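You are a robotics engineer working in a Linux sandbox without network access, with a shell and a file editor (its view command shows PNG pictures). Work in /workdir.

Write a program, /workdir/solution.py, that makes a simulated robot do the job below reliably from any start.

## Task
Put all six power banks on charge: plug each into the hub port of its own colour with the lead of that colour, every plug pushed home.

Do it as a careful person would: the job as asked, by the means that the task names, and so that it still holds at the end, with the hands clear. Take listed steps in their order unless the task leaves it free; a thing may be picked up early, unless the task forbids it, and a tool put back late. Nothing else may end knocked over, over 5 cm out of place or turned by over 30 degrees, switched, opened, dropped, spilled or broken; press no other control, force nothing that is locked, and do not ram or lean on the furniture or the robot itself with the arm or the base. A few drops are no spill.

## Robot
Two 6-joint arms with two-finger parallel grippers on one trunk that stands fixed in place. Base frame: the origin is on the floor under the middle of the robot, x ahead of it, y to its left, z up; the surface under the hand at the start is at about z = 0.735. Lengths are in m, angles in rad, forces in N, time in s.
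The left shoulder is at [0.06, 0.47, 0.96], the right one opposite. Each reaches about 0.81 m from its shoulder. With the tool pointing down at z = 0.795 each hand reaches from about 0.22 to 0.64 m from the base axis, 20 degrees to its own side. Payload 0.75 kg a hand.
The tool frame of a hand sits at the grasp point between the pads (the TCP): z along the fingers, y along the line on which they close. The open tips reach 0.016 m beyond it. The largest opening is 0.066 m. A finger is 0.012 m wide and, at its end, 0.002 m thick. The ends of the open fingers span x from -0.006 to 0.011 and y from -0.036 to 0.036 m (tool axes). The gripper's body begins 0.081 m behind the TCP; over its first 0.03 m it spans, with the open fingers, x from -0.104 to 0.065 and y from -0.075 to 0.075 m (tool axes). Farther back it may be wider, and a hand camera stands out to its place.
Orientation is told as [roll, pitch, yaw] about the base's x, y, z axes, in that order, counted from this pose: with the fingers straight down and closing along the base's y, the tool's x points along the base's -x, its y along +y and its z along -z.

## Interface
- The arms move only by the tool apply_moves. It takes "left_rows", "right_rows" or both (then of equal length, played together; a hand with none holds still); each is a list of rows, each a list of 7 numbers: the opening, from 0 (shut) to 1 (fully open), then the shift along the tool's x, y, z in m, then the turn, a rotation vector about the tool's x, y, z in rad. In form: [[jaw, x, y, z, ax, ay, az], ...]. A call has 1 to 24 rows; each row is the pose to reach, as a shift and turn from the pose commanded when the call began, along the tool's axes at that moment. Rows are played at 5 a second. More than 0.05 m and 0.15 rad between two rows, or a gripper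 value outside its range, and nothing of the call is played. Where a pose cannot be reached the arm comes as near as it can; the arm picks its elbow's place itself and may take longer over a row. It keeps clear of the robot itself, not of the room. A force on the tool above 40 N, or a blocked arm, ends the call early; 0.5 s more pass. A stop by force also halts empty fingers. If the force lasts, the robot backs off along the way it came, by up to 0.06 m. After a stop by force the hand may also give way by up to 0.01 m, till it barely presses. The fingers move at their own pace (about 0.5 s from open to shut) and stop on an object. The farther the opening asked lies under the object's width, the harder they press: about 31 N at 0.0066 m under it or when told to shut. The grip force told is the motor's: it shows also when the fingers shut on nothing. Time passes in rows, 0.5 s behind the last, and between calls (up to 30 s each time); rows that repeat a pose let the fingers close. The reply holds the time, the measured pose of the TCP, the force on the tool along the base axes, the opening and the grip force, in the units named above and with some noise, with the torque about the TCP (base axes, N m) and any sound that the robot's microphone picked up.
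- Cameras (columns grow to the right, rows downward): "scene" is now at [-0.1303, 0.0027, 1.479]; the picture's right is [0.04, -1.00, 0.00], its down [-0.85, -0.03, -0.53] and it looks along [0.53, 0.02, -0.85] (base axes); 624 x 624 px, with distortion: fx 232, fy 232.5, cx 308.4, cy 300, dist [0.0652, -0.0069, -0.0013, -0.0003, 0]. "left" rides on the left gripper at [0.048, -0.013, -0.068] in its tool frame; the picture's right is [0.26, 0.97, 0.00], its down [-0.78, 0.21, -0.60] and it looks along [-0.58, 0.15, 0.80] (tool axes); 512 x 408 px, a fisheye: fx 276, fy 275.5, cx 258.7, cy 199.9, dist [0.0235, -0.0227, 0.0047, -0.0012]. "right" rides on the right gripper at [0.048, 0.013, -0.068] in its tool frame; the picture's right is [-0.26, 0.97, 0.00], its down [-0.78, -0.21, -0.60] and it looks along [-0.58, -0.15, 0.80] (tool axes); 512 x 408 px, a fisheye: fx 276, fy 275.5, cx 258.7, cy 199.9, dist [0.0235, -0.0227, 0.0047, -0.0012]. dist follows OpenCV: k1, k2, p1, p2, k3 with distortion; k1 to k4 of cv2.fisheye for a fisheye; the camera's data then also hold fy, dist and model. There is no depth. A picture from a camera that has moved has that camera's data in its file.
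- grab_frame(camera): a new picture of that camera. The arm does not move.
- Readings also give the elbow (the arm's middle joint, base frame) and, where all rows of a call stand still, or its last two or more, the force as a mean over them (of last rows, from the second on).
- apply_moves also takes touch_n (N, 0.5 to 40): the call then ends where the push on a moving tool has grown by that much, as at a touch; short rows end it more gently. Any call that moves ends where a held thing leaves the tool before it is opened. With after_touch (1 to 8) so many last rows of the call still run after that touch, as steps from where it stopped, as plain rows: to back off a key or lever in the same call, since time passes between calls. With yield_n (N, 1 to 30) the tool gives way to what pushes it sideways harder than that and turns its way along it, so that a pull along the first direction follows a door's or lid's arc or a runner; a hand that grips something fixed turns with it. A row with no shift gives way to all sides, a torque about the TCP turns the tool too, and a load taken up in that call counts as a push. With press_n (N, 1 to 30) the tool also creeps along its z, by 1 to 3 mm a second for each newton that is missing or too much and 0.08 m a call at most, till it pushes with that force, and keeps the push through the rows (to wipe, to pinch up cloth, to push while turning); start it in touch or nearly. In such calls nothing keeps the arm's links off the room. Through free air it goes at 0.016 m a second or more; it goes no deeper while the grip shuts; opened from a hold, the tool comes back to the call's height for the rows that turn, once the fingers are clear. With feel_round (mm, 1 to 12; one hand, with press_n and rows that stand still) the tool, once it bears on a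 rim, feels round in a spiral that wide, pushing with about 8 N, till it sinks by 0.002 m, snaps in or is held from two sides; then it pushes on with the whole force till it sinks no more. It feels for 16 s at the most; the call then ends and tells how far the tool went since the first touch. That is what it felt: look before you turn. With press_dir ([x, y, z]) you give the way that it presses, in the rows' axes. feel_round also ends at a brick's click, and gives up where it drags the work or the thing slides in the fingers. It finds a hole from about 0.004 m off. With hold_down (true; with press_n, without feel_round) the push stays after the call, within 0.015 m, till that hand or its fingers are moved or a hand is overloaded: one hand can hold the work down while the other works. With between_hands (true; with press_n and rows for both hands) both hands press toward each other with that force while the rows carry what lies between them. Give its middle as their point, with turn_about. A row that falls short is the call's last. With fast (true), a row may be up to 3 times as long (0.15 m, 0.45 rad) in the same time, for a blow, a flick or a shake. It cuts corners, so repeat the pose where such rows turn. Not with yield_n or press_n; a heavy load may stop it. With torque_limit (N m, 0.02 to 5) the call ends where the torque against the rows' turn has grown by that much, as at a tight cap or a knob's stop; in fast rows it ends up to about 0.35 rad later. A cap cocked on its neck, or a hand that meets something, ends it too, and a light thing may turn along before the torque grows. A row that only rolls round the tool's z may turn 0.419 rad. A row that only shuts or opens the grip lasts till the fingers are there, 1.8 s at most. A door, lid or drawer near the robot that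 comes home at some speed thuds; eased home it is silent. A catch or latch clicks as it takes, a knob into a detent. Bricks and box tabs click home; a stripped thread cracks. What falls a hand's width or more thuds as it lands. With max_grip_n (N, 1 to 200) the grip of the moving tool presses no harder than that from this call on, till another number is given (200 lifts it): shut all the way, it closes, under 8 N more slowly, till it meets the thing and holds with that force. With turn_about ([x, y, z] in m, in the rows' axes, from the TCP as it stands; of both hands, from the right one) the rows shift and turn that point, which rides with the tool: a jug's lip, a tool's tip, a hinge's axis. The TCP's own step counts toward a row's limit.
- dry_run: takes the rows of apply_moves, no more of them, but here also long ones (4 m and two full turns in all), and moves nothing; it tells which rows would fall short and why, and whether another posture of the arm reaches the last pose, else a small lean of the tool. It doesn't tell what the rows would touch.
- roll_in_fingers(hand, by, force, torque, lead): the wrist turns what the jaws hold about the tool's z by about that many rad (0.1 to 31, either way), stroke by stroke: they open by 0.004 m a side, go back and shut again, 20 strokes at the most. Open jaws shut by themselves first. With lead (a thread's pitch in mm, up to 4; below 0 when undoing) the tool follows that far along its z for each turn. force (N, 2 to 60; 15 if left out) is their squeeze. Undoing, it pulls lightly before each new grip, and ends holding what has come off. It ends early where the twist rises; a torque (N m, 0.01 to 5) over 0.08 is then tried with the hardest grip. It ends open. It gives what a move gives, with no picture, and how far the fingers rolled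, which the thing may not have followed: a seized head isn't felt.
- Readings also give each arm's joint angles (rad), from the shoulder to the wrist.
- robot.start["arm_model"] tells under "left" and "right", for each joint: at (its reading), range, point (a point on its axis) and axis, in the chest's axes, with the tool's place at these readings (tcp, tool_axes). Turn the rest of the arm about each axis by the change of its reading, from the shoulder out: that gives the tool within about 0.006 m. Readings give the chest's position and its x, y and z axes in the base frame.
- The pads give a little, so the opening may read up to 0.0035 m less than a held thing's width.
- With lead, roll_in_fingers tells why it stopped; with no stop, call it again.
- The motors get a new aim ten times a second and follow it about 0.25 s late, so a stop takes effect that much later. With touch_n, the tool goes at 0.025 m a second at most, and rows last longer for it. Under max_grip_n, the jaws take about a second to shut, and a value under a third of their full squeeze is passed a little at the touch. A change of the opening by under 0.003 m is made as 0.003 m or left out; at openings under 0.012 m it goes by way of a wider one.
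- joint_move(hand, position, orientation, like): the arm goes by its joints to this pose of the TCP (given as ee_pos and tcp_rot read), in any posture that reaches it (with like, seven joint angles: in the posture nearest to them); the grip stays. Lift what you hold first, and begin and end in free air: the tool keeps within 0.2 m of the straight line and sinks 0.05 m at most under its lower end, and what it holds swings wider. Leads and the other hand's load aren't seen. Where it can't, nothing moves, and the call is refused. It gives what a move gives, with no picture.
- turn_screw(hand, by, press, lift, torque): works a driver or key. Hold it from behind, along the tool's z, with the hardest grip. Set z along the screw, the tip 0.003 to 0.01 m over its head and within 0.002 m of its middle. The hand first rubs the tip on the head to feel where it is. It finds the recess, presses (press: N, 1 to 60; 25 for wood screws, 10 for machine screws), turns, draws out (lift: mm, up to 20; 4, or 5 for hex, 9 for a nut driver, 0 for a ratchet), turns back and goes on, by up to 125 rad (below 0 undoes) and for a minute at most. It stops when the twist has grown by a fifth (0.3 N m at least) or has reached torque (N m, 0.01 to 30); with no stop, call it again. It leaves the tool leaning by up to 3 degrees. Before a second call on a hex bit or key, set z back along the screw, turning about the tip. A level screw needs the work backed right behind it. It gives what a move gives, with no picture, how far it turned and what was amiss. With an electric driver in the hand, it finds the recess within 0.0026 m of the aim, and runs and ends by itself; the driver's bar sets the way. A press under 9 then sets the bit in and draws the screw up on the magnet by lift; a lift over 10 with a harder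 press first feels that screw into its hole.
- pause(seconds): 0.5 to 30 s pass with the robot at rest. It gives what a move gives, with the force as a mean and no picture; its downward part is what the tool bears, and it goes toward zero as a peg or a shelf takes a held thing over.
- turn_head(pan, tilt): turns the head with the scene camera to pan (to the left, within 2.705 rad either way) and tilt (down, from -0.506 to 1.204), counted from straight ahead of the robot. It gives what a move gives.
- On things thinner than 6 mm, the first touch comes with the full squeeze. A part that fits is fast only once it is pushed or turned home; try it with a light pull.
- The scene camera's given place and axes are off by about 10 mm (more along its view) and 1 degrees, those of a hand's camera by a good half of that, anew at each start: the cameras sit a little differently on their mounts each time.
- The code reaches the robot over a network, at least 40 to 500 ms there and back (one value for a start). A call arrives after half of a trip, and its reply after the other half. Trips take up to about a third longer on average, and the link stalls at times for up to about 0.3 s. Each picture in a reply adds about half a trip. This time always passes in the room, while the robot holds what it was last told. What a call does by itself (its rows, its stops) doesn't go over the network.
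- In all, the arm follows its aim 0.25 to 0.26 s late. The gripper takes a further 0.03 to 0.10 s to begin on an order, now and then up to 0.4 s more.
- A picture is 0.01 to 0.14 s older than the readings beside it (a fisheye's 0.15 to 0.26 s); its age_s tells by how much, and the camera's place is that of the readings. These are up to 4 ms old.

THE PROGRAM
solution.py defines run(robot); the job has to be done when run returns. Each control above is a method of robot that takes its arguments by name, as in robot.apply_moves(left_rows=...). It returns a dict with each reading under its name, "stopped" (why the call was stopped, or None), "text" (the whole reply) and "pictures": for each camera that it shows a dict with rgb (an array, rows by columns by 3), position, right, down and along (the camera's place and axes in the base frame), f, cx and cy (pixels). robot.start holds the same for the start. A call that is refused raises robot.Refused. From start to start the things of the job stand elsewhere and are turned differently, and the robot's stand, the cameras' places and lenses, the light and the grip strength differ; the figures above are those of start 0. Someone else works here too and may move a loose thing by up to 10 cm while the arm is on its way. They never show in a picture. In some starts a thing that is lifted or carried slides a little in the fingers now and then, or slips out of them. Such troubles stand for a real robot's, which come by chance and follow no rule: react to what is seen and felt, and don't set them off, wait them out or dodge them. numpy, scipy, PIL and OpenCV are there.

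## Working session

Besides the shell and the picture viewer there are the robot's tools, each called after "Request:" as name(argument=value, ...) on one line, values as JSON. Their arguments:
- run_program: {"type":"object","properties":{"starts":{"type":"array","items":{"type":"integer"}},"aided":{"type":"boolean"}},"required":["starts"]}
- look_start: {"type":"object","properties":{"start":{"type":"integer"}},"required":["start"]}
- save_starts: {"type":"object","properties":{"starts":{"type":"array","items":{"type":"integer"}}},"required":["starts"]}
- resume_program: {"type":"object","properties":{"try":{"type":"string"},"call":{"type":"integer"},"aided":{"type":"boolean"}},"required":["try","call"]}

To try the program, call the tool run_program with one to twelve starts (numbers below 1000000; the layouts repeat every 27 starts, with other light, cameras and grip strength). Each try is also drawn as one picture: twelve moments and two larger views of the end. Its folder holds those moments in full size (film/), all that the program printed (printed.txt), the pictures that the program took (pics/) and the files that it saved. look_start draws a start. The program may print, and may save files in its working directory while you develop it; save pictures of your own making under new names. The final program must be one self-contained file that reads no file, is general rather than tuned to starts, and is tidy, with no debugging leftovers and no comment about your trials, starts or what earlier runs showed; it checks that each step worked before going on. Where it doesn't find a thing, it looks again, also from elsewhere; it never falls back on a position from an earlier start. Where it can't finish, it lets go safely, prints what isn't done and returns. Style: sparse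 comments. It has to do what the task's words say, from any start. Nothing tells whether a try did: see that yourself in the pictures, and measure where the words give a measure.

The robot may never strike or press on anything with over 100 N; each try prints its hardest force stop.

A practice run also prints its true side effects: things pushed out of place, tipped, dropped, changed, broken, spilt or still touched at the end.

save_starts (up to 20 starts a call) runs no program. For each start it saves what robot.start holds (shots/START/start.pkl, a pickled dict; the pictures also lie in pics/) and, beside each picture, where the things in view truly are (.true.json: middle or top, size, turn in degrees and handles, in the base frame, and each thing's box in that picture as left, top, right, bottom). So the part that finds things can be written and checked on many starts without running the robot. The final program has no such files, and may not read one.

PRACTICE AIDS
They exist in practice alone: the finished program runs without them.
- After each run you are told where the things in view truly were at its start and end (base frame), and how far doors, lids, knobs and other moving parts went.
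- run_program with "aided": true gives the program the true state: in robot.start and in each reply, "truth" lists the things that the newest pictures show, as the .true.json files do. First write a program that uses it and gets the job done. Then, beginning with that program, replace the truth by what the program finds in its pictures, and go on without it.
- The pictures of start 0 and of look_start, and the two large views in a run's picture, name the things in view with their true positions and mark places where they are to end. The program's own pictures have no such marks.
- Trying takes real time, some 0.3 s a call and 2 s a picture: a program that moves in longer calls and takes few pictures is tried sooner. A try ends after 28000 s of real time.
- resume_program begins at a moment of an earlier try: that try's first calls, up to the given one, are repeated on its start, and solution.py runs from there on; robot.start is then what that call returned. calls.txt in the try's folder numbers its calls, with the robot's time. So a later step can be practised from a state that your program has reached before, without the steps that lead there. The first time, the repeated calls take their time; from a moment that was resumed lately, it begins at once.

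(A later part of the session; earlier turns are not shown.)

Request:
run_program(starts=[513,514,515,516,517,518,519,520,521,522,523,524])

```text
start 513: the program ran to its end; ended at 1424 s after 760 calls; force stops 0; side effects: none; picture: runs/059_start513/film.png
truly, at the start (base frame, m): short red lead middle [0.46, 0.337, 0.737]; wide red plug middle [0.535, 0.378, 0.739], turned -75.0 degrees; narrow red plug middle [0.546, 0.34, 0.739], turned -75.0 degrees; short yellow lead middle [0.275, 0.21, 0.737]; wide yellow plug middle [0.348, 0.255, 0.739], turned -71.0 degrees; narrow yellow plug middle [0.361, 0.217, 0.739], turned -71.0 degrees; short green lead middle [0.428, 0.53, 0.737]; wide green plug middle [0.512, 0.513, 0.739], turned -115.0 degrees; narrow green plug middle [0.495, 0.477, 0.739], turned -115.0 degrees; short blue lead middle [0.455, -0.352, 0.738]; wide blue plug middle [0.515, -0.29, 0.74], turned -57.0 degrees; narrow blue plug middle [0.536, -0.324, 0.739], turned -59.0 degrees; short pink lead middle [0.508, -0.287, 0.737]; wide pink plug middle [0.591, -0.269, 0.739], turned -92.0 degrees; narrow pink plug middle [0.591, -0.309, 0.739], turned -91.0 degrees; short white lead middle [0.353, -0.185, 0.737]
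truly, at the end (base frame, m): short red lead middle [0.378, 0.207, 0.779]; wide red plug middle [0.433, 0.233, 0.763], turned -97.0 degrees; narrow red plug middle [0.479, 0.199, 0.808], turned -97.0 degrees; short yellow lead middle [0.371, 0.152, 0.779]; wide yellow plug middle [0.426, 0.177, 0.763], turned -97.0 degrees; narrow yellow plug middle [0.473, 0.143, 0.808], turned -97.0 degrees; short green lead middle [0.367, 0.101, 0.769]; wide green plug middle [0.419, 0.122, 0.763], turned -98.0 degrees; narrow green plug middle [0.466, 0.087, 0.808], turned -97.0 degrees; short blue lead middle [0.357, 0.041, 0.779]; wide blue plug middle [0.412, 0.066, 0.763], turned -97.0 degrees; narrow blue plug middle [0.459, 0.031, 0.808], turned -97.0 degrees; short pink lead middle [0.35, -0.014, 0.779]; wide pink plug middle [0.404, 0.01, 0.763], turned -97.0 degrees; narrow pink plug middle [0.452, -0.023, 0.808], turned -97.0 degrees; short white lead middle [0.343, -0.072, 0.782]
All six power banks are on charge.

start 514: the program ran to its end; ended at 1262 s after 719 calls; force stops 0; side effects: none; picture: runs/059_start514/film.png
truly, at the start (base frame, m): short red lead middle [0.455, 0.231, 0.737]; wide red plug middle [0.541, 0.234, 0.739], turned -102.0 degrees; narrow red plug middle [0.533, 0.194, 0.739], turned -102.0 degrees; short yellow lead middle [0.272, 0.06, 0.737]; wide yellow plug middle [0.341, 0.111, 0.739], turned -67.0 degrees; narrow yellow plug middle [0.357, 0.074, 0.739], turned -67.0 degrees; short green lead middle [0.407, 0.31, 0.737]; wide green plug middle [0.487, 0.343, 0.739], turned -82.0 degrees; narrow green plug middle [0.493, 0.303, 0.739], turned -82.0 degrees; short blue lead middle [0.467, -0.271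, 0.737]; wide blue plug middle [0.55, -0.289, 0.739], turned -116.0 degrees; narrow blue plug middle [0.534, -0.325, 0.739], turned -116.0 degrees; short pink lead middle [0.496, -0.521, 0.737]; wide pink plug middle [0.561, -0.465, 0.739], turned -63.0 degrees; narrow pink plug middle [0.58, -0.501, 0.739], turned -63.0 degrees; short white lead middle [0.312, -0.116, 0.737]
truly, at the end (base frame, m): short red lead middle [0.411, 0.07, 0.779]; wide red plug middle [0.459, 0.106, 0.763], turned -86.0 degrees; narrow red plug middle [0.513, 0.082, 0.808], turned -85.0 degrees; short yellow lead middle [0.415, 0.015, 0.779]; wide yellow plug middle [0.464, 0.05, 0.763], turned -86.0 degrees; narrow yellow plug middle [0.517, 0.026, 0.808], turned -85.0 degrees; short green lead middle [0.42, -0.043, 0.779]; wide green plug middle [0.468, -0.006, 0.763], turned -86.0 degrees; narrow green plug middle [0.521, -0.031, 0.808], turned -85.0 degrees; short blue lead middle [0.423, -0.097, 0.779]; wide blue plug middle [0.472, -0.062, 0.763], turned -86.0 degrees; narrow blue plug middle [0.524, -0.086, 0.808], turned -86.0 degrees; short pink lead middle [0.428, -0.153, 0.779]; wide pink plug middle [0.476, -0.118, 0.763], turned -86.0 degrees; narrow pink plug middle [0.53, -0.142, 0.808], turned -85.0 degrees; short white lead middle [0.433, -0.211, 0.781]
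All six power banks are on charge.

start 515: the program ran to its end; ended at 1620 s after 943 calls; force stops 0; side effects: none; picture: runs/059_start515/film.png
truly, at the start (base frame, m): short red lead middle [0.353, 0.172, 0.737]; wide red plug middle [0.428, 0.213, 0.739], turned -76.0 degrees; narrow red plug middle [0.439, 0.174, 0.739], turned -76.0 degrees; short yellow lead middle [0.288, 0.146, 0.738]; wide yellow plug middle [0.368, 0.128, 0.74], turned -117.0 degrees; narrow yellow plug middle [0.359, 0.092, 0.739], turned -118.0 degrees; short green lead middle [0.356, 0.264, 0.737]; wide green plug middle [0.412, 0.328, 0.739], turned -55.0 degrees; narrow green plug middle [0.436, 0.295, 0.739], turned -55.0 degrees; short blue lead middle [0.389, -0.501, 0.737]; wide blue plug middle [0.474, -0.495, 0.739], turned -100.0 degrees; narrow blue plug middle [0.468, -0.534, 0.739], turned -100.0 degrees; short pink lead middle [0.272, -0.613, 0.737]; wide pink plug middle [0.349, -0.576, 0.739], turned -78.0 degrees; narrow pink plug middle [0.358, -0.615, 0.739], turned -78.0 degrees; short white lead middle [0.402, -0.406, 0.737]
truly, at the end (base frame, m): short red lead middle [0.285, -0.026, 0.78]; wide red plug middle [0.334, 0.009, 0.763], turned -89.0 degrees; narrow red plug middle [0.387, -0.019, 0.808], turned -88.0 degrees; short yellow lead middle [0.285, -0.08, 0.785]; wide yellow plug middle [0.336, -0.047, 0.763], turned -89.0 degrees; narrow yellow plug middle [0.388, -0.075, 0.808], turned -88.0 degrees; short green lead middle [0.292, -0.125, 0.785]; wide green plug middle [0.337, -0.103, 0.763], turned -89.0 degrees; narrow green plug middle [0.389, -0.13, 0.809], turned -89.0 degrees; short blue lead middle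 [0.288, -0.192, 0.778]; wide blue plug middle [0.338, -0.159, 0.763], turned -89.0 degrees; narrow blue plug middle [0.39, -0.186, 0.808], turned -89.0 degrees; short pink lead middle [0.289, -0.247, 0.779]; wide pink plug middle [0.34, -0.215, 0.763], turned -89.0 degrees; narrow pink plug middle [0.39, -0.242, 0.808], turned -89.0 degrees; short white lead middle [0.292, -0.306, 0.781]
could not make out the port
something is in the way of the right hand; trying again
could not line up the narrow white plug; trying again
All six power banks are on charge.

start 516: the program crashed; ended at 64 s after 57 calls; force stops 0; side effects: none; picture: runs/059_start516/film.png
truly, at the start (base frame, m): short red lead middle [0.284, 0.246, 0.737]; wide red plug middle [0.367, 0.267, 0.739], turned -90.0 degrees; narrow red plug middle [0.368, 0.227, 0.739], turned -90.0 degrees; short yellow lead middle [0.354, 0.155, 0.737]; wide yellow plug middle [0.433, 0.188, 0.739], turned -81.0 degrees; narrow yellow plug middle [0.44, 0.148, 0.739], turned -81.0 degrees; short green lead middle [0.272, 0.315, 0.737]; wide green plug middle [0.341, 0.365, 0.739], turned -68.0 degrees; narrow green plug middle [0.357, 0.328, 0.739], turned -68.0 degrees; short blue lead middle [0.437, -0.429, 0.737]; wide blue plug middle [0.52, -0.413, 0.739], turned -93.0 degrees; narrow blue plug middle [0.519, -0.453, 0.739], turned -93.0 degrees; short pink lead middle [0.288, -0.473, 0.737]; wide pink plug middle [0.373, -0.476, 0.739], turned -106.0 degrees; narrow pink plug middle [0.363, -0.514, 0.739], turned -106.0 degrees; short white lead middle [0.242, -0.24, 0.737]
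truly, at the end (base frame, m): short red lead middle [0.284, 0.246, 0.737]; wide red plug middle [0.367, 0.267, 0.739], turned -90.0 degrees; narrow red plug middle [0.368, 0.227, 0.739], turned -90.0 degrees; short yellow lead middle [0.354, 0.155, 0.737]; wide yellow plug middle [0.433, 0.188, 0.739], turned -81.0 degrees; narrow yellow plug middle [0.44, 0.148, 0.739], turned -81.0 degrees; short green lead middle [0.272, 0.315, 0.737]; wide green plug middle [0.341, 0.365, 0.739], turned -68.0 degrees; narrow green plug middle [0.357, 0.328, 0.739], turned -68.0 degrees; short blue lead middle [0.437, -0.429, 0.737]; wide blue plug middle [0.52, -0.413, 0.739], turned -93.0 degrees; narrow blue plug middle [0.519, -0.453, 0.739], turned -93.0 degrees; short pink lead middle [0.288, -0.473, 0.737]; wide pink plug middle [0.373, -0.476, 0.739], turned -106.0 degrees; narrow pink plug middle [0.363, -0.514, 0.739], turned -106.0 degrees; short white lead middle [0.242, -0.24, 0.737]
could not find the fingers in their camera's picture; trying again
could not find the fingers in their camera's picture; trying again
could not find the fingers in their camera's picture; trying again
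Traceback (most recent call last):
  File "solution.py", line 2242, in run
    job.finish()
    ~~~~~~~~~~^^
  File "solution.py", line 2236, in finish
    self.attempt(self.go, arm, self.rest_pose(arm), FULL)
    ~~~~~~~~~~~~^^^^^^^^^^^^^^^^^^^^^^^^^^^^^^^^^^^^^^^^^
  File "solution.py", line 2197, in attempt
    action(*args)
    ~~~~~~^^^^^^^
  File "solution.py", line 1393, in go
    way = free_way(arm, goal, max(width, arm.width), self.room(but))
  File "solution.py", line 1057, in free_way
    return next((way for way in ways if passable(arm, [here] + way, width, room, 0.012)), None)
  File "solution.py", line 1057, in <genexpr>
    return next((way for way in ways if passable(arm, [here] + way, width, room, 0.012)), None)
                                        ~~~~~~~~^^^^^^^^^^^^^^^^^^^^^^^^^^^^^^^^^^^^^^^
  File "solution.py", line 1032, in passable
    strain, gaps = arm.strain(path), clearance(path, width, room)
                                     ~~~~~~~~~^^^^^^^^^^^^^^^^^^^
  File "solution.py", line 987, in clearance
    local = put(inv(room.station), points)
                ~~~^^^^^^^^^^^^^^
  File "solution.py", line 39, in inv
    return pose(-T[:3, :3].T @ T[:3, 3], T[:3, :3].T)
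                 ~^^^^^^^^
TypeError: 'NoneType' object is not subscriptable

start 517: the program ran to its end; ended at 1159 s after 693 calls; force stops 0; side effects: none; picture: runs/059_start517/film.png
truly, at the start (base frame, m): short red lead middle [0.382, 0.292, 0.737]; wide red plug middle [0.452, 0.332, 0.739], turned -65.0 degrees; narrow red plug middle [0.47, 0.297, 0.739], turned -65.0 degrees; short yellow lead middle [0.235, 0.227, 0.737]; wide yellow plug middle [0.313, 0.261, 0.739], turned -80.0 degrees; narrow yellow plug middle [0.321, 0.222, 0.739], turned -80.0 degrees; short green lead middle [0.315, 0.46, 0.737]; wide green plug middle [0.398, 0.437, 0.739], turned -120.0 degrees; narrow green plug middle [0.379, 0.401, 0.739], turned -120.0 degrees; short blue lead middle [0.442, -0.258, 0.739]; wide blue plug middle [0.518, -0.249, 0.739], turned -100.0 degrees; narrow blue plug middle [0.511, -0.289, 0.739], turned -100.0 degrees; short pink lead middle [0.446, -0.459, 0.737]; wide pink plug middle [0.504, -0.396, 0.739], turned -56.0 degrees; narrow pink plug middle [0.527, -0.429, 0.739], turned -56.0 degrees; short white lead middle [0.311, -0.273, 0.737]
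truly, at the end (base frame, m): short red lead middle [0.296, 0.142, 0.783]; wide red plug middle [0.351, 0.161, 0.763], turned -93.0 degrees; narrow red plug middle [0.4, 0.13, 0.808], turned -93.0 degrees; short yellow lead middle [0.296, 0.075, 0.781]; wide yellow plug middle [0.348, 0.105, 0.763], turned -93.0 degrees; narrow yellow plug middle [0.398, 0.074, 0.808], turned -93.0 degrees; short green lead middle [0.293, 0.019, 0.779]; wide green plug middle [0.345, 0.049, 0.763], turned -93.0 degrees; narrow green plug middle [0.395, 0.018, 0.808], turned -93.0 degrees; short blue lead middle [0.301, -0.03, 0.778]; wide blue plug middle [0.342, -0.007, 0.763], turned -93.0 degrees; narrow blue plug middle [0.392, -0.037, 0.809], turned -93.0 degrees; short pink lead middle [0.287, -0.092, 0.779]; wide pink plug middle [0.339, -0.063, 0.763], turned -93.0 degrees; narrow pink plug middle [0.389, -0.094, 0.809], turned -93.0 degrees; short white lead middle [0.287, -0.155, 0.776]
All six power banks are on charge.

start 518: the program ran to its end; ended at 1435 s after 739 calls; force stops 0; side effects: none; picture: runs/059_start518/film.png
truly, at the start (base frame, m): short red lead middle [0.527, 0.306, 0.737]; wide red plug middle [0.596, 0.321, 0.739], turned -67.0 degrees; narrow red plug middle [0.612, 0.284, 0.739], turned -67.0 degrees; short yellow lead middle [0.397, 0.25, 0.737]; wide yellow plug middle [0.472, 0.289, 0.739], turned -76.0 degrees; narrow yellow plug middle [0.483, 0.251, 0.739], turned -76.0 degrees; short green lead middle [0.487, 0.439, 0.737]; wide green plug middle [0.55, 0.497, 0.739], turned -61.0 degrees; narrow green plug middle [0.57, 0.462, 0.739], turned -61.0 degrees; short blue lead middle [0.573, -0.293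, 0.738]; wide blue plug middle [0.622, -0.224, 0.739], turned -50.0 degrees; narrow blue plug middle [0.651, -0.254, 0.739], turned -50.0 degrees; short pink lead middle [0.525, -0.31, 0.737]; wide pink plug middle [0.606, -0.338, 0.74], turned -124.0 degrees; narrow pink plug middle [0.583, -0.373, 0.739], turned -124.0 degrees; short white lead middle [0.369, -0.295, 0.737]
truly, at the end (base frame, m): short red lead middle [0.355, 0.145, 0.792]; wide red plug middle [0.402, 0.146, 0.763], turned -77.0 degrees; narrow red plug middle [0.457, 0.13, 0.809], turned -77.0 degrees; short yellow lead middle [0.373, 0.052, 0.768]; wide yellow plug middle [0.414, 0.091, 0.763], turned -77.0 degrees; narrow yellow plug middle [0.47, 0.075, 0.808], turned -77.0 degrees; short green lead middle [0.386, -0.009, 0.781]; wide green plug middle [0.427, 0.036, 0.763], turned -76.0 degrees; narrow green plug middle [0.483, 0.02, 0.808], turned -77.0 degrees; short blue lead middle [0.396, -0.061, 0.779]; wide blue plug middle [0.439, -0.019, 0.763], turned -77.0 degrees; narrow blue plug middle [0.494, -0.035, 0.808], turned -77.0 degrees; short pink lead middle [0.409, -0.116, 0.779]; wide pink plug middle [0.452, -0.073, 0.763], turned -77.0 degrees; narrow pink plug middle [0.507, -0.089, 0.808], turned -77.0 degrees; short white lead middle [0.423, -0.172, 0.783]
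All six power banks are on charge.

start 519: the program ran to its end; ended at 1506 s after 725 calls; force stops 0; side effects: none; picture: runs/059_start519/film.png
truly, at the start (base frame, m): short red lead middle [0.55, 0.277, 0.737]; wide red plug middle [0.635, 0.275, 0.739], turned -105.0 degrees; narrow red plug middle [0.626, 0.237, 0.739], turned -105.0 degrees; short yellow lead middle [0.314, 0.142, 0.737]; wide yellow plug middle [0.399, 0.15, 0.739], turned -98.0 degrees; narrow yellow plug middle [0.394, 0.111, 0.739], turned -98.0 degrees; short green lead middle [0.483, 0.412, 0.737]; wide green plug middle [0.563, 0.442, 0.739], turned -83.0 degrees; narrow green plug middle [0.569, 0.402, 0.739], turned -83.0 degrees; short blue lead middle [0.467, -0.339, 0.737]; wide blue plug middle [0.552, -0.351, 0.739], turned -113.0 degrees; narrow blue plug middle [0.537, -0.389, 0.739], turned -113.0 degrees; short pink lead middle [0.549, -0.438, 0.737]; wide pink plug middle [0.634, -0.438, 0.739], turned -104.0 degrees; narrow pink plug middle [0.626, -0.477, 0.739], turned -104.0 degrees; short white lead middle [0.34, -0.266, 0.737]
truly, at the end (base frame, m): short red lead middle [0.433, 0.09, 0.778]; wide red plug middle [0.487, 0.116, 0.763], turned -97.0 degrees; narrow red plug middle [0.534, 0.081, 0.808], turned -97.0 degrees; short yellow lead middle [0.426, 0.036, 0.778]; wide yellow plug middle [0.48, 0.061, 0.763], turned -97.0 degrees; narrow yellow plug middle [0.527, 0.026, 0.808], turned -97.0 degrees; short green lead middle [0.419, -0.02, 0.779]; wide green plug middle [0.473, 0.005, 0.763], turned -97.0 degrees; narrow green plug middle [0.52, -0.029, 0.808], turned -97.0 degrees; short blue lead middle [0.412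, -0.075, 0.778]; wide blue plug middle [0.466, -0.051, 0.763], turned -97.0 degrees; narrow blue plug middle [0.513, -0.085, 0.808], turned -97.0 degrees; short pink lead middle [0.404, -0.13, 0.779]; wide pink plug middle [0.459, -0.106, 0.763], turned -97.0 degrees; narrow pink plug middle [0.505, -0.14, 0.808], turned -98.0 degrees; short white lead middle [0.398, -0.19, 0.782]
All six power banks are on charge.

start 520: the program ran to its end; ended at 1150 s after 704 calls; force stops 0; side effects: none; picture: runs/059_start520/film.png
truly, at the start (base frame, m): short red lead middle [0.412, 0.268, 0.737]; wide red plug middle [0.478, 0.313, 0.739], turned -58.0 degrees; narrow red plug middle [0.5, 0.279, 0.739], turned -58.0 degrees; short yellow lead middle [0.339, 0.163, 0.737]; wide yellow plug middle [0.394, 0.228, 0.739], turned -53.0 degrees; narrow yellow plug middle [0.419, 0.197, 0.739], turned -53.0 degrees; short green lead middle [0.495, 0.264, 0.74]; wide green plug middle [0.567, 0.291, 0.739], turned -71.0 degrees; narrow green plug middle [0.581, 0.253, 0.739], turned -71.0 degrees; short blue lead middle [0.5, -0.295, 0.737]; wide blue plug middle [0.584, -0.28, 0.739], turned -94.0 degrees; narrow blue plug middle [0.582, -0.32, 0.739], turned -94.0 degrees; short pink lead middle [0.47, -0.451, 0.737]; wide pink plug middle [0.553, -0.429, 0.739], turned -89.0 degrees; narrow pink plug middle [0.554, -0.469, 0.739], turned -89.0 degrees; short white lead middle [0.301, -0.346, 0.737]
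truly, at the end (base frame, m): short red lead middle [0.326, 0.086, 0.786]; wide red plug middle [0.379, 0.106, 0.763], turned -88.0 degrees; narrow red plug middle [0.431, 0.08, 0.808], turned -87.0 degrees; short yellow lead middle [0.332, 0.016, 0.781]; wide yellow plug middle [0.381, 0.05, 0.763], turned -88.0 degrees; narrow yellow plug middle [0.433, 0.024, 0.808], turned -87.0 degrees; short green lead middle [0.333, -0.02, 0.781]; wide green plug middle [0.383, -0.006, 0.763], turned -88.0 degrees; narrow green plug middle [0.436, -0.032, 0.808], turned -88.0 degrees; short blue lead middle [0.335, -0.095, 0.779]; wide blue plug middle [0.386, -0.062, 0.763], turned -88.0 degrees; narrow blue plug middle [0.436, -0.088, 0.808], turned -88.0 degrees; short pink lead middle [0.337, -0.151, 0.779]; wide pink plug middle [0.388, -0.118, 0.763], turned -88.0 degrees; narrow pink plug middle [0.438, -0.144, 0.808], turned -88.0 degrees; short white lead middle [0.341, -0.209, 0.783]
All six power banks are on charge.

start 521: the program ran to its end; ended at 1164 s after 688 calls; force stops 0; side effects: none; picture: runs/059_start521/film.png
truly, at the start (base frame, m): short red lead middle [0.506, 0.41, 0.737]; wide red plug middle [0.59, 0.427, 0.739], turned -92.0 degrees; narrow red plug middle [0.589, 0.387, 0.739], turned -92.0 degrees; short yellow lead middle [0.301, 0.288, 0.737]; wide yellow plug middle [0.386, 0.28, 0.739], turned -109.0 degrees; narrow yellow plug middle [0.374, 0.242, 0.739], turned -109.0 degrees; short green lead middle [0.36, 0.484, 0.737]; wide green plug middle [0.442, 0.51, 0.739], turned -86.0 degrees; narrow green plug middle [0.445, 0.47, 0.739], turned -86.0 degrees; short blue lead middle [0.418, -0.318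, 0.737]; wide blue plug middle [0.487, -0.268, 0.739], turned -68.0 degrees; narrow blue plug middle [0.503, -0.304, 0.739], turned -68.0 degrees; short pink lead middle [0.441, -0.422, 0.737]; wide pink plug middle [0.512, -0.374, 0.739], turned -70.0 degrees; narrow pink plug middle [0.526, -0.412, 0.739], turned -70.0 degrees; short white lead middle [0.388, -0.208, 0.737]
truly, at the end (base frame, m): short red lead middle [0.414, 0.169, 0.767]; wide red plug middle [0.461, 0.199, 0.763], turned -88.0 degrees; narrow red plug middle [0.514, 0.173, 0.808], turned -87.0 degrees; short yellow lead middle [0.417, 0.111, 0.769]; wide yellow plug middle [0.464, 0.142, 0.763], turned -87.0 degrees; narrow yellow plug middle [0.516, 0.117, 0.808], turned -87.0 degrees; short green lead middle [0.42, 0.055, 0.769]; wide green plug middle [0.467, 0.087, 0.763], turned -87.0 degrees; narrow green plug middle [0.519, 0.061, 0.808], turned -87.0 degrees; short blue lead middle [0.42, -0.003, 0.779]; wide blue plug middle [0.469, 0.031, 0.763], turned -87.0 degrees; narrow blue plug middle [0.521, 0.005, 0.808], turned -88.0 degrees; short pink lead middle [0.424, -0.06, 0.779]; wide pink plug middle [0.472, -0.026, 0.763], turned -87.0 degrees; narrow pink plug middle [0.525, -0.05, 0.808], turned -87.0 degrees; short white lead middle [0.426, -0.117, 0.784]
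All six power banks are on charge.

start 522: the program ran to its end; ended at 1577 s after 956 calls; force stops 0; side effects: none; picture: runs/059_start522/film.png
truly, at the start (base frame, m): short red lead middle [0.44, 0.301, 0.742]; wide red plug middle [0.522, 0.28, 0.739], turned -120.0 degrees; narrow red plug middle [0.503, 0.245, 0.739], turned -120.0 degrees; short yellow lead middle [0.261, 0.128, 0.737]; wide yellow plug middle [0.326, 0.183, 0.739], turned -63.0 degrees; narrow yellow plug middle [0.345, 0.148, 0.739], turned -63.0 degrees; short green lead middle [0.377, 0.33, 0.737]; wide green plug middle [0.457, 0.36, 0.739], turned -84.0 degrees; narrow green plug middle [0.462, 0.32, 0.739], turned -84.0 degrees; short blue lead middle [0.442, -0.286, 0.738]; wide blue plug middle [0.53, -0.278, 0.739], turned -122.0 degrees; narrow blue plug middle [0.509, -0.312, 0.739], turned -122.0 degrees; short pink lead middle [0.241, -0.426, 0.737]; wide pink plug middle [0.319, -0.39, 0.739], turned -80.0 degrees; narrow pink plug middle [0.327, -0.43, 0.739], turned -80.0 degrees; short white lead middle [0.368, -0.251, 0.737]
truly, at the end (base frame, m): short red lead middle [0.412, 0.159, 0.781]; wide red plug middle [0.456, 0.176, 0.763], turned -106.0 degrees; narrow red plug middle [0.498, 0.136, 0.808], turned -105.0 degrees; short yellow lead middle [0.393, 0.117, 0.771]; wide yellow plug middle [0.441, 0.121, 0.763], turned 77.0 degrees; narrow yellow plug middle [0.483, 0.081, 0.808], turned 75.0 degrees; short green lead middle [0.369, 0.05, 0.778]; wide green plug middle [0.427, 0.068, 0.763], turned -105.0 degrees; narrow green plug middle [0.469, 0.028, 0.808], turned -105.0 degrees; short blue lead middle [0.383, -0.019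, 0.773]; wide blue plug middle [0.413, 0.013, 0.763], turned -105.0 degrees; narrow blue plug middle [0.456, -0.027, 0.808], turned -105.0 degrees; short pink lead middle [0.341, -0.059, 0.779]; wide pink plug middle [0.398, -0.041, 0.763], turned -104.0 degrees; narrow pink plug middle [0.441, -0.081, 0.808], turned -105.0 degrees; short white lead middle [0.327, -0.115, 0.782]
missed the yellow cord; trying again
the left hand was stopped; trying again
missed the wide yellow plug; trying again
the narrow white plug did not go in; trying again
All six power banks are on charge.

start 523: the program ran to its end; ended at 1317 s after 727 calls; force stops 0; side effects: none; picture: runs/059_start523/film.png
truly, at the start (base frame, m): short red lead middle [0.311, 0.322, 0.737]; wide red plug middle [0.389, 0.358, 0.739], turned -79.0 degrees; narrow red plug middle [0.397, 0.319, 0.739], turned -79.0 degrees; short yellow lead middle [0.243, 0.179, 0.736]; wide yellow plug middle [0.304, 0.239, 0.739], turned -59.0 degrees; narrow yellow plug middle [0.325, 0.205, 0.739], turned -59.0 degrees; short green lead middle [0.496, 0.357, 0.737]; wide green plug middle [0.554, 0.419, 0.739], turned -57.0 degrees; narrow green plug middle [0.577, 0.386, 0.739], turned -57.0 degrees; short blue lead middle [0.445, -0.364, 0.737]; wide blue plug middle [0.52, -0.325, 0.739], turned -76.0 degrees; narrow blue plug middle [0.53, -0.363, 0.739], turned -76.0 degrees; short pink lead middle [0.342, -0.428, 0.737]; wide pink plug middle [0.427, -0.437, 0.739], turned -110.0 degrees; narrow pink plug middle [0.414, -0.475, 0.739], turned -110.0 degrees; short white lead middle [0.465, -0.176, 0.737]
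truly, at the end (base frame, m): short red lead middle [0.388, 0.158, 0.778]; wide red plug middle [0.439, 0.189, 0.763], turned -92.0 degrees; narrow red plug middle [0.489, 0.158, 0.808], turned -92.0 degrees; short yellow lead middle [0.385, 0.103, 0.779]; wide yellow plug middle [0.437, 0.133, 0.763], turned -92.0 degrees; narrow yellow plug middle [0.487, 0.102, 0.808], turned -92.0 degrees; short green lead middle [0.383, 0.046, 0.778]; wide green plug middle [0.434, 0.077, 0.763], turned -92.0 degrees; narrow green plug middle [0.485, 0.046, 0.808], turned -92.0 degrees; short blue lead middle [0.379, -0.008, 0.779]; wide blue plug middle [0.432, 0.021, 0.763], turned -93.0 degrees; narrow blue plug middle [0.481, -0.009, 0.808], turned -93.0 degrees; short pink lead middle [0.378, -0.065, 0.78]; wide pink plug middle [0.429, -0.036, 0.763], turned -92.0 degrees; narrow pink plug middle [0.48, -0.065, 0.808], turned -92.0 degrees; short white lead middle [0.376, -0.123, 0.783]
All six power banks are on charge.

start 524: the program ran to its end; ended at 1247 s after 697 calls; force stops 0; side effects: none; picture: runs/059_start524/film.png
truly, at the start (base frame, m): short red lead middle [0.462, 0.177, 0.737]; wide red plug middle [0.546, 0.161, 0.739], turned -115.0 degrees; narrow red plug middle [0.53, 0.124, 0.739], turned -115.0 degrees; short yellow lead middle [0.329, 0.156, 0.737]; wide yellow plug middle [0.409, 0.128, 0.739], turned -122.0 degrees; narrow yellow plug middle [0.388, 0.094, 0.739], turned -122.0 degrees; short green lead middle [0.415, 0.265, 0.737]; wide green plug middle [0.478, 0.323, 0.739], turned -61.0 degrees; narrow green plug middle [0.498, 0.288, 0.739], turned -61.0 degrees; short blue lead middle [0.455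, -0.527, 0.737]; wide blue plug middle [0.539, -0.51, 0.739], turned -92.0 degrees; narrow blue plug middle [0.538, -0.55, 0.739], turned -92.0 degrees; short pink lead middle [0.492, -0.446, 0.737]; wide pink plug middle [0.567, -0.406, 0.739], turned -76.0 degrees; narrow pink plug middle [0.577, -0.445, 0.739], turned -76.0 degrees; short white lead middle [0.285, -0.214, 0.737]
truly, at the end (base frame, m): short red lead middle [0.381, 0.0, 0.781]; wide red plug middle [0.433, 0.031, 0.763], turned -90.0 degrees; narrow red plug middle [0.484, 0.003, 0.808], turned -90.0 degrees; short yellow lead middle [0.382, -0.057, 0.781]; wide yellow plug middle [0.433, -0.025, 0.763], turned -90.0 degrees; narrow yellow plug middle [0.484, -0.053, 0.808], turned -90.0 degrees; short green lead middle [0.382, -0.112, 0.785]; wide green plug middle [0.433, -0.081, 0.763], turned -90.0 degrees; narrow green plug middle [0.485, -0.109, 0.808], turned -90.0 degrees; short blue lead middle [0.383, -0.169, 0.779]; wide blue plug middle [0.433, -0.137, 0.763], turned -90.0 degrees; narrow blue plug middle [0.485, -0.165, 0.808], turned -90.0 degrees; short pink lead middle [0.382, -0.225, 0.78]; wide pink plug middle [0.433, -0.193, 0.763], turned -90.0 degrees; narrow pink plug middle [0.483, -0.22, 0.808], turned -90.0 degrees; short white lead middle [0.383, -0.283, 0.783]
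All six power banks are on charge.
```

```bash
cd /workdir; ls runs/059_start516 runs/059_start516/pics; cat runs/059_start516/printed.txt; cat src/b_hand.py
```

```text
runs/059_start516:
calls.txt
film
film.png
pics
printed.txt
solution.py

runs/059_start516/pics:
000_left.json
000_left.png
000_right.json
000_right.png
000_scene.json
000_scene.png
006_left.json
006_left.png
008_left.json
008_left.png
013_right.json
013_right.png
015_right.json
015_right.png
019_right.json
019_right.png
021_right.json
021_right.png
025_right.json
025_right.png
027_right.json
027_right.png
033_right.json
033_right.png
035_right.json
035_right.png
039_right.json
039_right.png
041_right.json
041_right.png
045_right.json
045_right.png
047_right.json
047_right.png
053_right.json
053_right.png
055_right.json
055_right.png
059_right.json
059_right.png
061_right.json
061_right.png
065_right.json
065_right.png
067_right.json
067_right.png
could not find the fingers in their camera's picture; trying again
could not find the fingers in their camera's picture; trying again
could not find the fingers in their camera's picture; trying again
Traceback (most recent call last):
  File "solution.py", line 2242, in run
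    job.finish()
    ~~~~~~~~~~^^
  File "solution.py", line 2236, in finish
    self.attempt(self.go, arm, self.rest_pose(arm), FULL)
    ~~~~~~~~~~~~^^^^^^^^^^^^^^^^^^^^^^^^^^^^^^^^^^^^^^^^^
  File "solution.py", line 2197, in attempt
    action(*args)
    ~~~~~~^^^^^^^
  File "solution.py", line 1393, in go
    way = free_way(arm, goal, max(width, arm.width), self.room(but))
  File "solution.py", line 1057, in free_way
    return next((way for way in ways if passable(arm, [here] + way, width, room, 0.012)), None)
  File "solution.py", line 1057, in <genexpr>
    return next((way for way in ways if passable(arm, [here] + way, width, room, 0.012)), None)
                                        ~~~~~~~~^^^^^^^^^^^^^^^^^^^^^^^^^^^^^^^^^^^^^^^
  File "solution.py", line 1032, in passable
    strain, gaps = arm.strain(path), clearance(path, width, room)
                                     ~~~~~~~~~^^^^^^^^^^^^^^^^^^^
  File "solution.py", line 987, in clearance
    local = put(inv(room.station), points)
                ~~~^^^^^^^^^^^^^^
  File "solution.py", line 39, in inv
    return pose(-T[:3, :3].T @ T[:3, 3], T[:3, :3].T)
                 ~^^^^^^^^
TypeError: 'NoneType' object is not subscriptable


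# ---------------------------------------------------------------- the fingers as their own camera sees them

TIP = 0.016


def finger_corner(width, side, which, z):
    """A point at height z on a long edge of a finger, in the tool's axes."""
    d = TIP - z
    x = -0.0049 - 0.36 * d if which.startswith("front") else 0.0049 + 0.2 * d
    out = 0.0017 + 0.443 * d if which.endswith("out") else 0.1 * d
    return np.array([x, side * (width / 2 + out), z])


def finger_edges(width, M):
    E, dark = Edges(), (-0.33, -0.33, -0.33)
    for side in (1, -1):
        at = lambda which, z: finger_corner(width, side, which, z)
        if side * inv(M)[1, 3] < width / 2 - 0.003:
            E.add(at("front", 0.014), at("front", -0.035), 25, -EX, dark, 1)
            E.add(at("front", TIP) + 0.0015 * EX, at("back", TIP) - 0.0015 * EX, 8, EZ, dark, 1)
        E.add(at("back out", 0.014), at("back out", -0.022), 20, (1, side, 0), dark, 1)
    return E.array()


def finger_shadow(pic, mount, width, grow, sides=(1, -1)):
    """The pixels that the fingers cover."""
    mask = np.zeros((pic.h, pic.w), np.uint8)
    profile = ((-0.02, -0.026), (0.013, -0.026), (0.02, -0.033), (0.024, -0.042), (0.023, -0.05), (0.016, -0.06), (-0.033, -0.062))
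    for side in sides:
        blade = [finger_corner(width, side, w, z) for w in ("front", "back", "back out", "front out") for z in (TIP, -0.03)]
        root = [(x, side * (width / 2 + out), z) for x, z in profile for out in (0.1 * (TIP - z), 0.028)]
        for corners in (np.array(blade), np.array(root)):
            t = np.linspace(0, 1, 21)[:, None, None, None]
            P = put(inv(mount), (corners[:, None] * t + corners[None] * (1 - t)).reshape(-1, 3))
            shown = (P[:, 2] > 0.002) & (np.linalg.norm(P, axis=1) > 0.03)
            outline = cv2.convexHull(np.rint(8 * pic.project(P[shown])).astype(np.int32))
            cv2.fillConvexPoly(mask, outline, 1, shift=3)
    return cv2.dilate(mask, cv2.getStructuringElement(cv2.MORPH_ELLIPSE, (2 * grow + 1,) * 2)) > 0


def between_fingers(pic, mount, width):
    """For each colour, how much of it lies along the fingers' inner faces, as a cord does that a finger has hooked."""
    faces = [np.linspace(finger_corner(width, side, "front", z), finger_corner(width, side, "back", z), 6)[1:5]
             for side in (1, -1) for z in np.linspace(0.012, -0.04, 60)]
    uv = pic.project(put(inv(mount), faces))
    solid = np.array([cv2.erode(shade, np.ones((5, 5))) for shade in pic.maps])
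    return (pic.lookup(solid, uv) * pic.inside(uv)).max(-1).sum(-1)


def fit_mount(shots, told):
    """The camera's true pose in the tool's axes, from pictures of the fingers at several openings."""
    probes = []
    for pic, width in shots:
        dark = ramp(pic.rgb.max(-1), 110, 80).astype(np.float32)
        within, beside = [], []
        for side in (1, -1):
            for z in (0.014, 0.01, 0.005, 0, -0.008, -0.016, -0.024):
                f, b, c = (finger_corner(width, side, w, z) for w in ("front", "back", "back out"))
                within += [f + 0.001 * EX, b, 0.9 * c + 0.1 * b]
                beside += [f - (0.002, side * 0.002, 0), c + (0.002, side * 0.003, 0)]
            beside += [(x, side * width / 2, 0.0205) for x in (-0.005, 0, 0.005)]
        probes.append((pic, {k: cv2.GaussianBlur(dark, (0, 0), k) for k in (8, 4, 2)}, np.array(within), np.array(beside)))

    def score(T, k):
        return sum(pic.lookup(dark[k], pic.project(put_all(T, a))).mean(1) - pic.lookup(dark[k], pic.project(put_all(T, b))).mean(1)
                   for pic, dark, a, b in probes)

    sigma = np.r_[[0.009] * 3, [0.011] * 3]
    rough, _ = search(score, inv(told), pose(), sigma, (8, 8, 4, 4, 2, 2), 600)
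    views = [(pic, pose(), lambda M, w=width: finger_edges(w, M)) for pic, width in shots]
    return Fit(views, inv(told), pose(), sigma, (8, 5, 3, 2, 1.5), start=rough, groups=1, grow=0.2)
```

```bash
cd /workdir; grep -n "def " src/g_job.py; cat src/h_run.py
```

```text
18:def plug_outline(pic, X, kind, pad=0.0, grow=0):
23:def crowding(pic, key, X, back):
33:def level_hold(hold, kind):
43:    def __init__(self, robot):
54:    def room(self, but=None):
59:    def rest_pose(self, arm):
62:    def travel(self, arm, goal, width, but=None):
68:    def go(self, arm, goal, width, but=None):
78:    def recover(self):
88:    def let_go(self, arm):
101:    def back_off(self, arm):
106:    def rise(self, arm):
115:    def calibrate(self, arm):
130:    def fit_station(self, pic, S, pivot, sigma, rough):
135:    def sight_station(self, pic, rough):
144:    def find_station(self):
174:    def find_edge(self):
188:    def hide_plugs(self, pic, S, keys, pad):
192:    def hide_hub(self, pic):
197:    def anchor(self, pic):
208:    def view(self, spot, height, tag):
220:    def glance(self, spot, height, colours):
239:    def viewpoints(self):
244:    def clear_view(self, key):
247:    def survey(self):
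254:    def locate(self, keys):
275:    def loose(self, colour):
277:        def cost(key):
284:    def queue(self):
289:    def unplugged(self):
293:    def footprint(self, colour):
302:    def taken(self, colour):
305:    def movable(self):
308:    def comes_near(self, colour, line):
313:    def in_lane(self, colour):
318:    def neat(self, colour):
327:    def off_berth(self, colour, X):
330:    def berthed(self, colour):
333:    def plan(self, key):
349:    def approach(self, key, plan, X):
356:    def confirmed(self, key, fit):
362:    def come_down(self, arm, key, goal):
381:    def pick(self, key, plan, X, back=0.7):
406:    def check_grip(self, arm, key):
411:    def carry(self, key, plan, hold):
425:    def lay_down(self, arm, key, hold, X):
431:    def release(self, arm):
435:    def take_cord(self, arm, colour, stretch, grip):
456:    def study(self, colour, enough=lambda: False):
482:    def shift(self, colour, pic, line, direct=None, waiting=()):
513:    def plan_pull(self, colour, bend):
521:    def ferry(self, colour, line, arm, i, way, spot):
541:    def find_cord(self, key):
570:    def tug(self, key):
591:    def fit_hold(self, pic, arm, key, hold):
608:    def fit_port(self, pic, key, S, rough):
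627:    def fit_seated(self, pic, key):
643:    def follow_hub(self, S, key):
649:    def sight(self, arm, key, hold, S, tag, rough=False):
659:    def stroke(self, arm, aim, axis):
664:    def line_up(self, arm, key, hold, S, P, offset):
682:    def push(self, arm, key, P, depth):
702:    def press_home(self, arm, key, hold, S, P):
732:    def straighten(self, arm, key, hold, P):
737:    def bear_down(self, arm, colour, spot):
749:    def braced(self, worker, key):
764:    def first_sight(self, arm, key, hold):
772:    def dock(self, arm, key, hold):
797:    def redock(self, key, X):
812:    def port_plan(self, key):
817:    def inspect(self, key, arm=None):
844:    def bring(self, key, plan, again=False):
871:    def begin(self, colour):
889:    def step(self, colour):
913:    def attempt(self, action, *args):
923:    def set_up(self):
933:    def check(self, keys):
937:    def work(self):
954:    def finish(self):


def run(robot):
    job = Job(robot)
    job.work()
    job.finish()
    missing = [name(key) for key in KEYS if key not in job.home]
    print("Not plugged in: " + ", ".join(missing) if missing else "All six power banks are on charge.")
```

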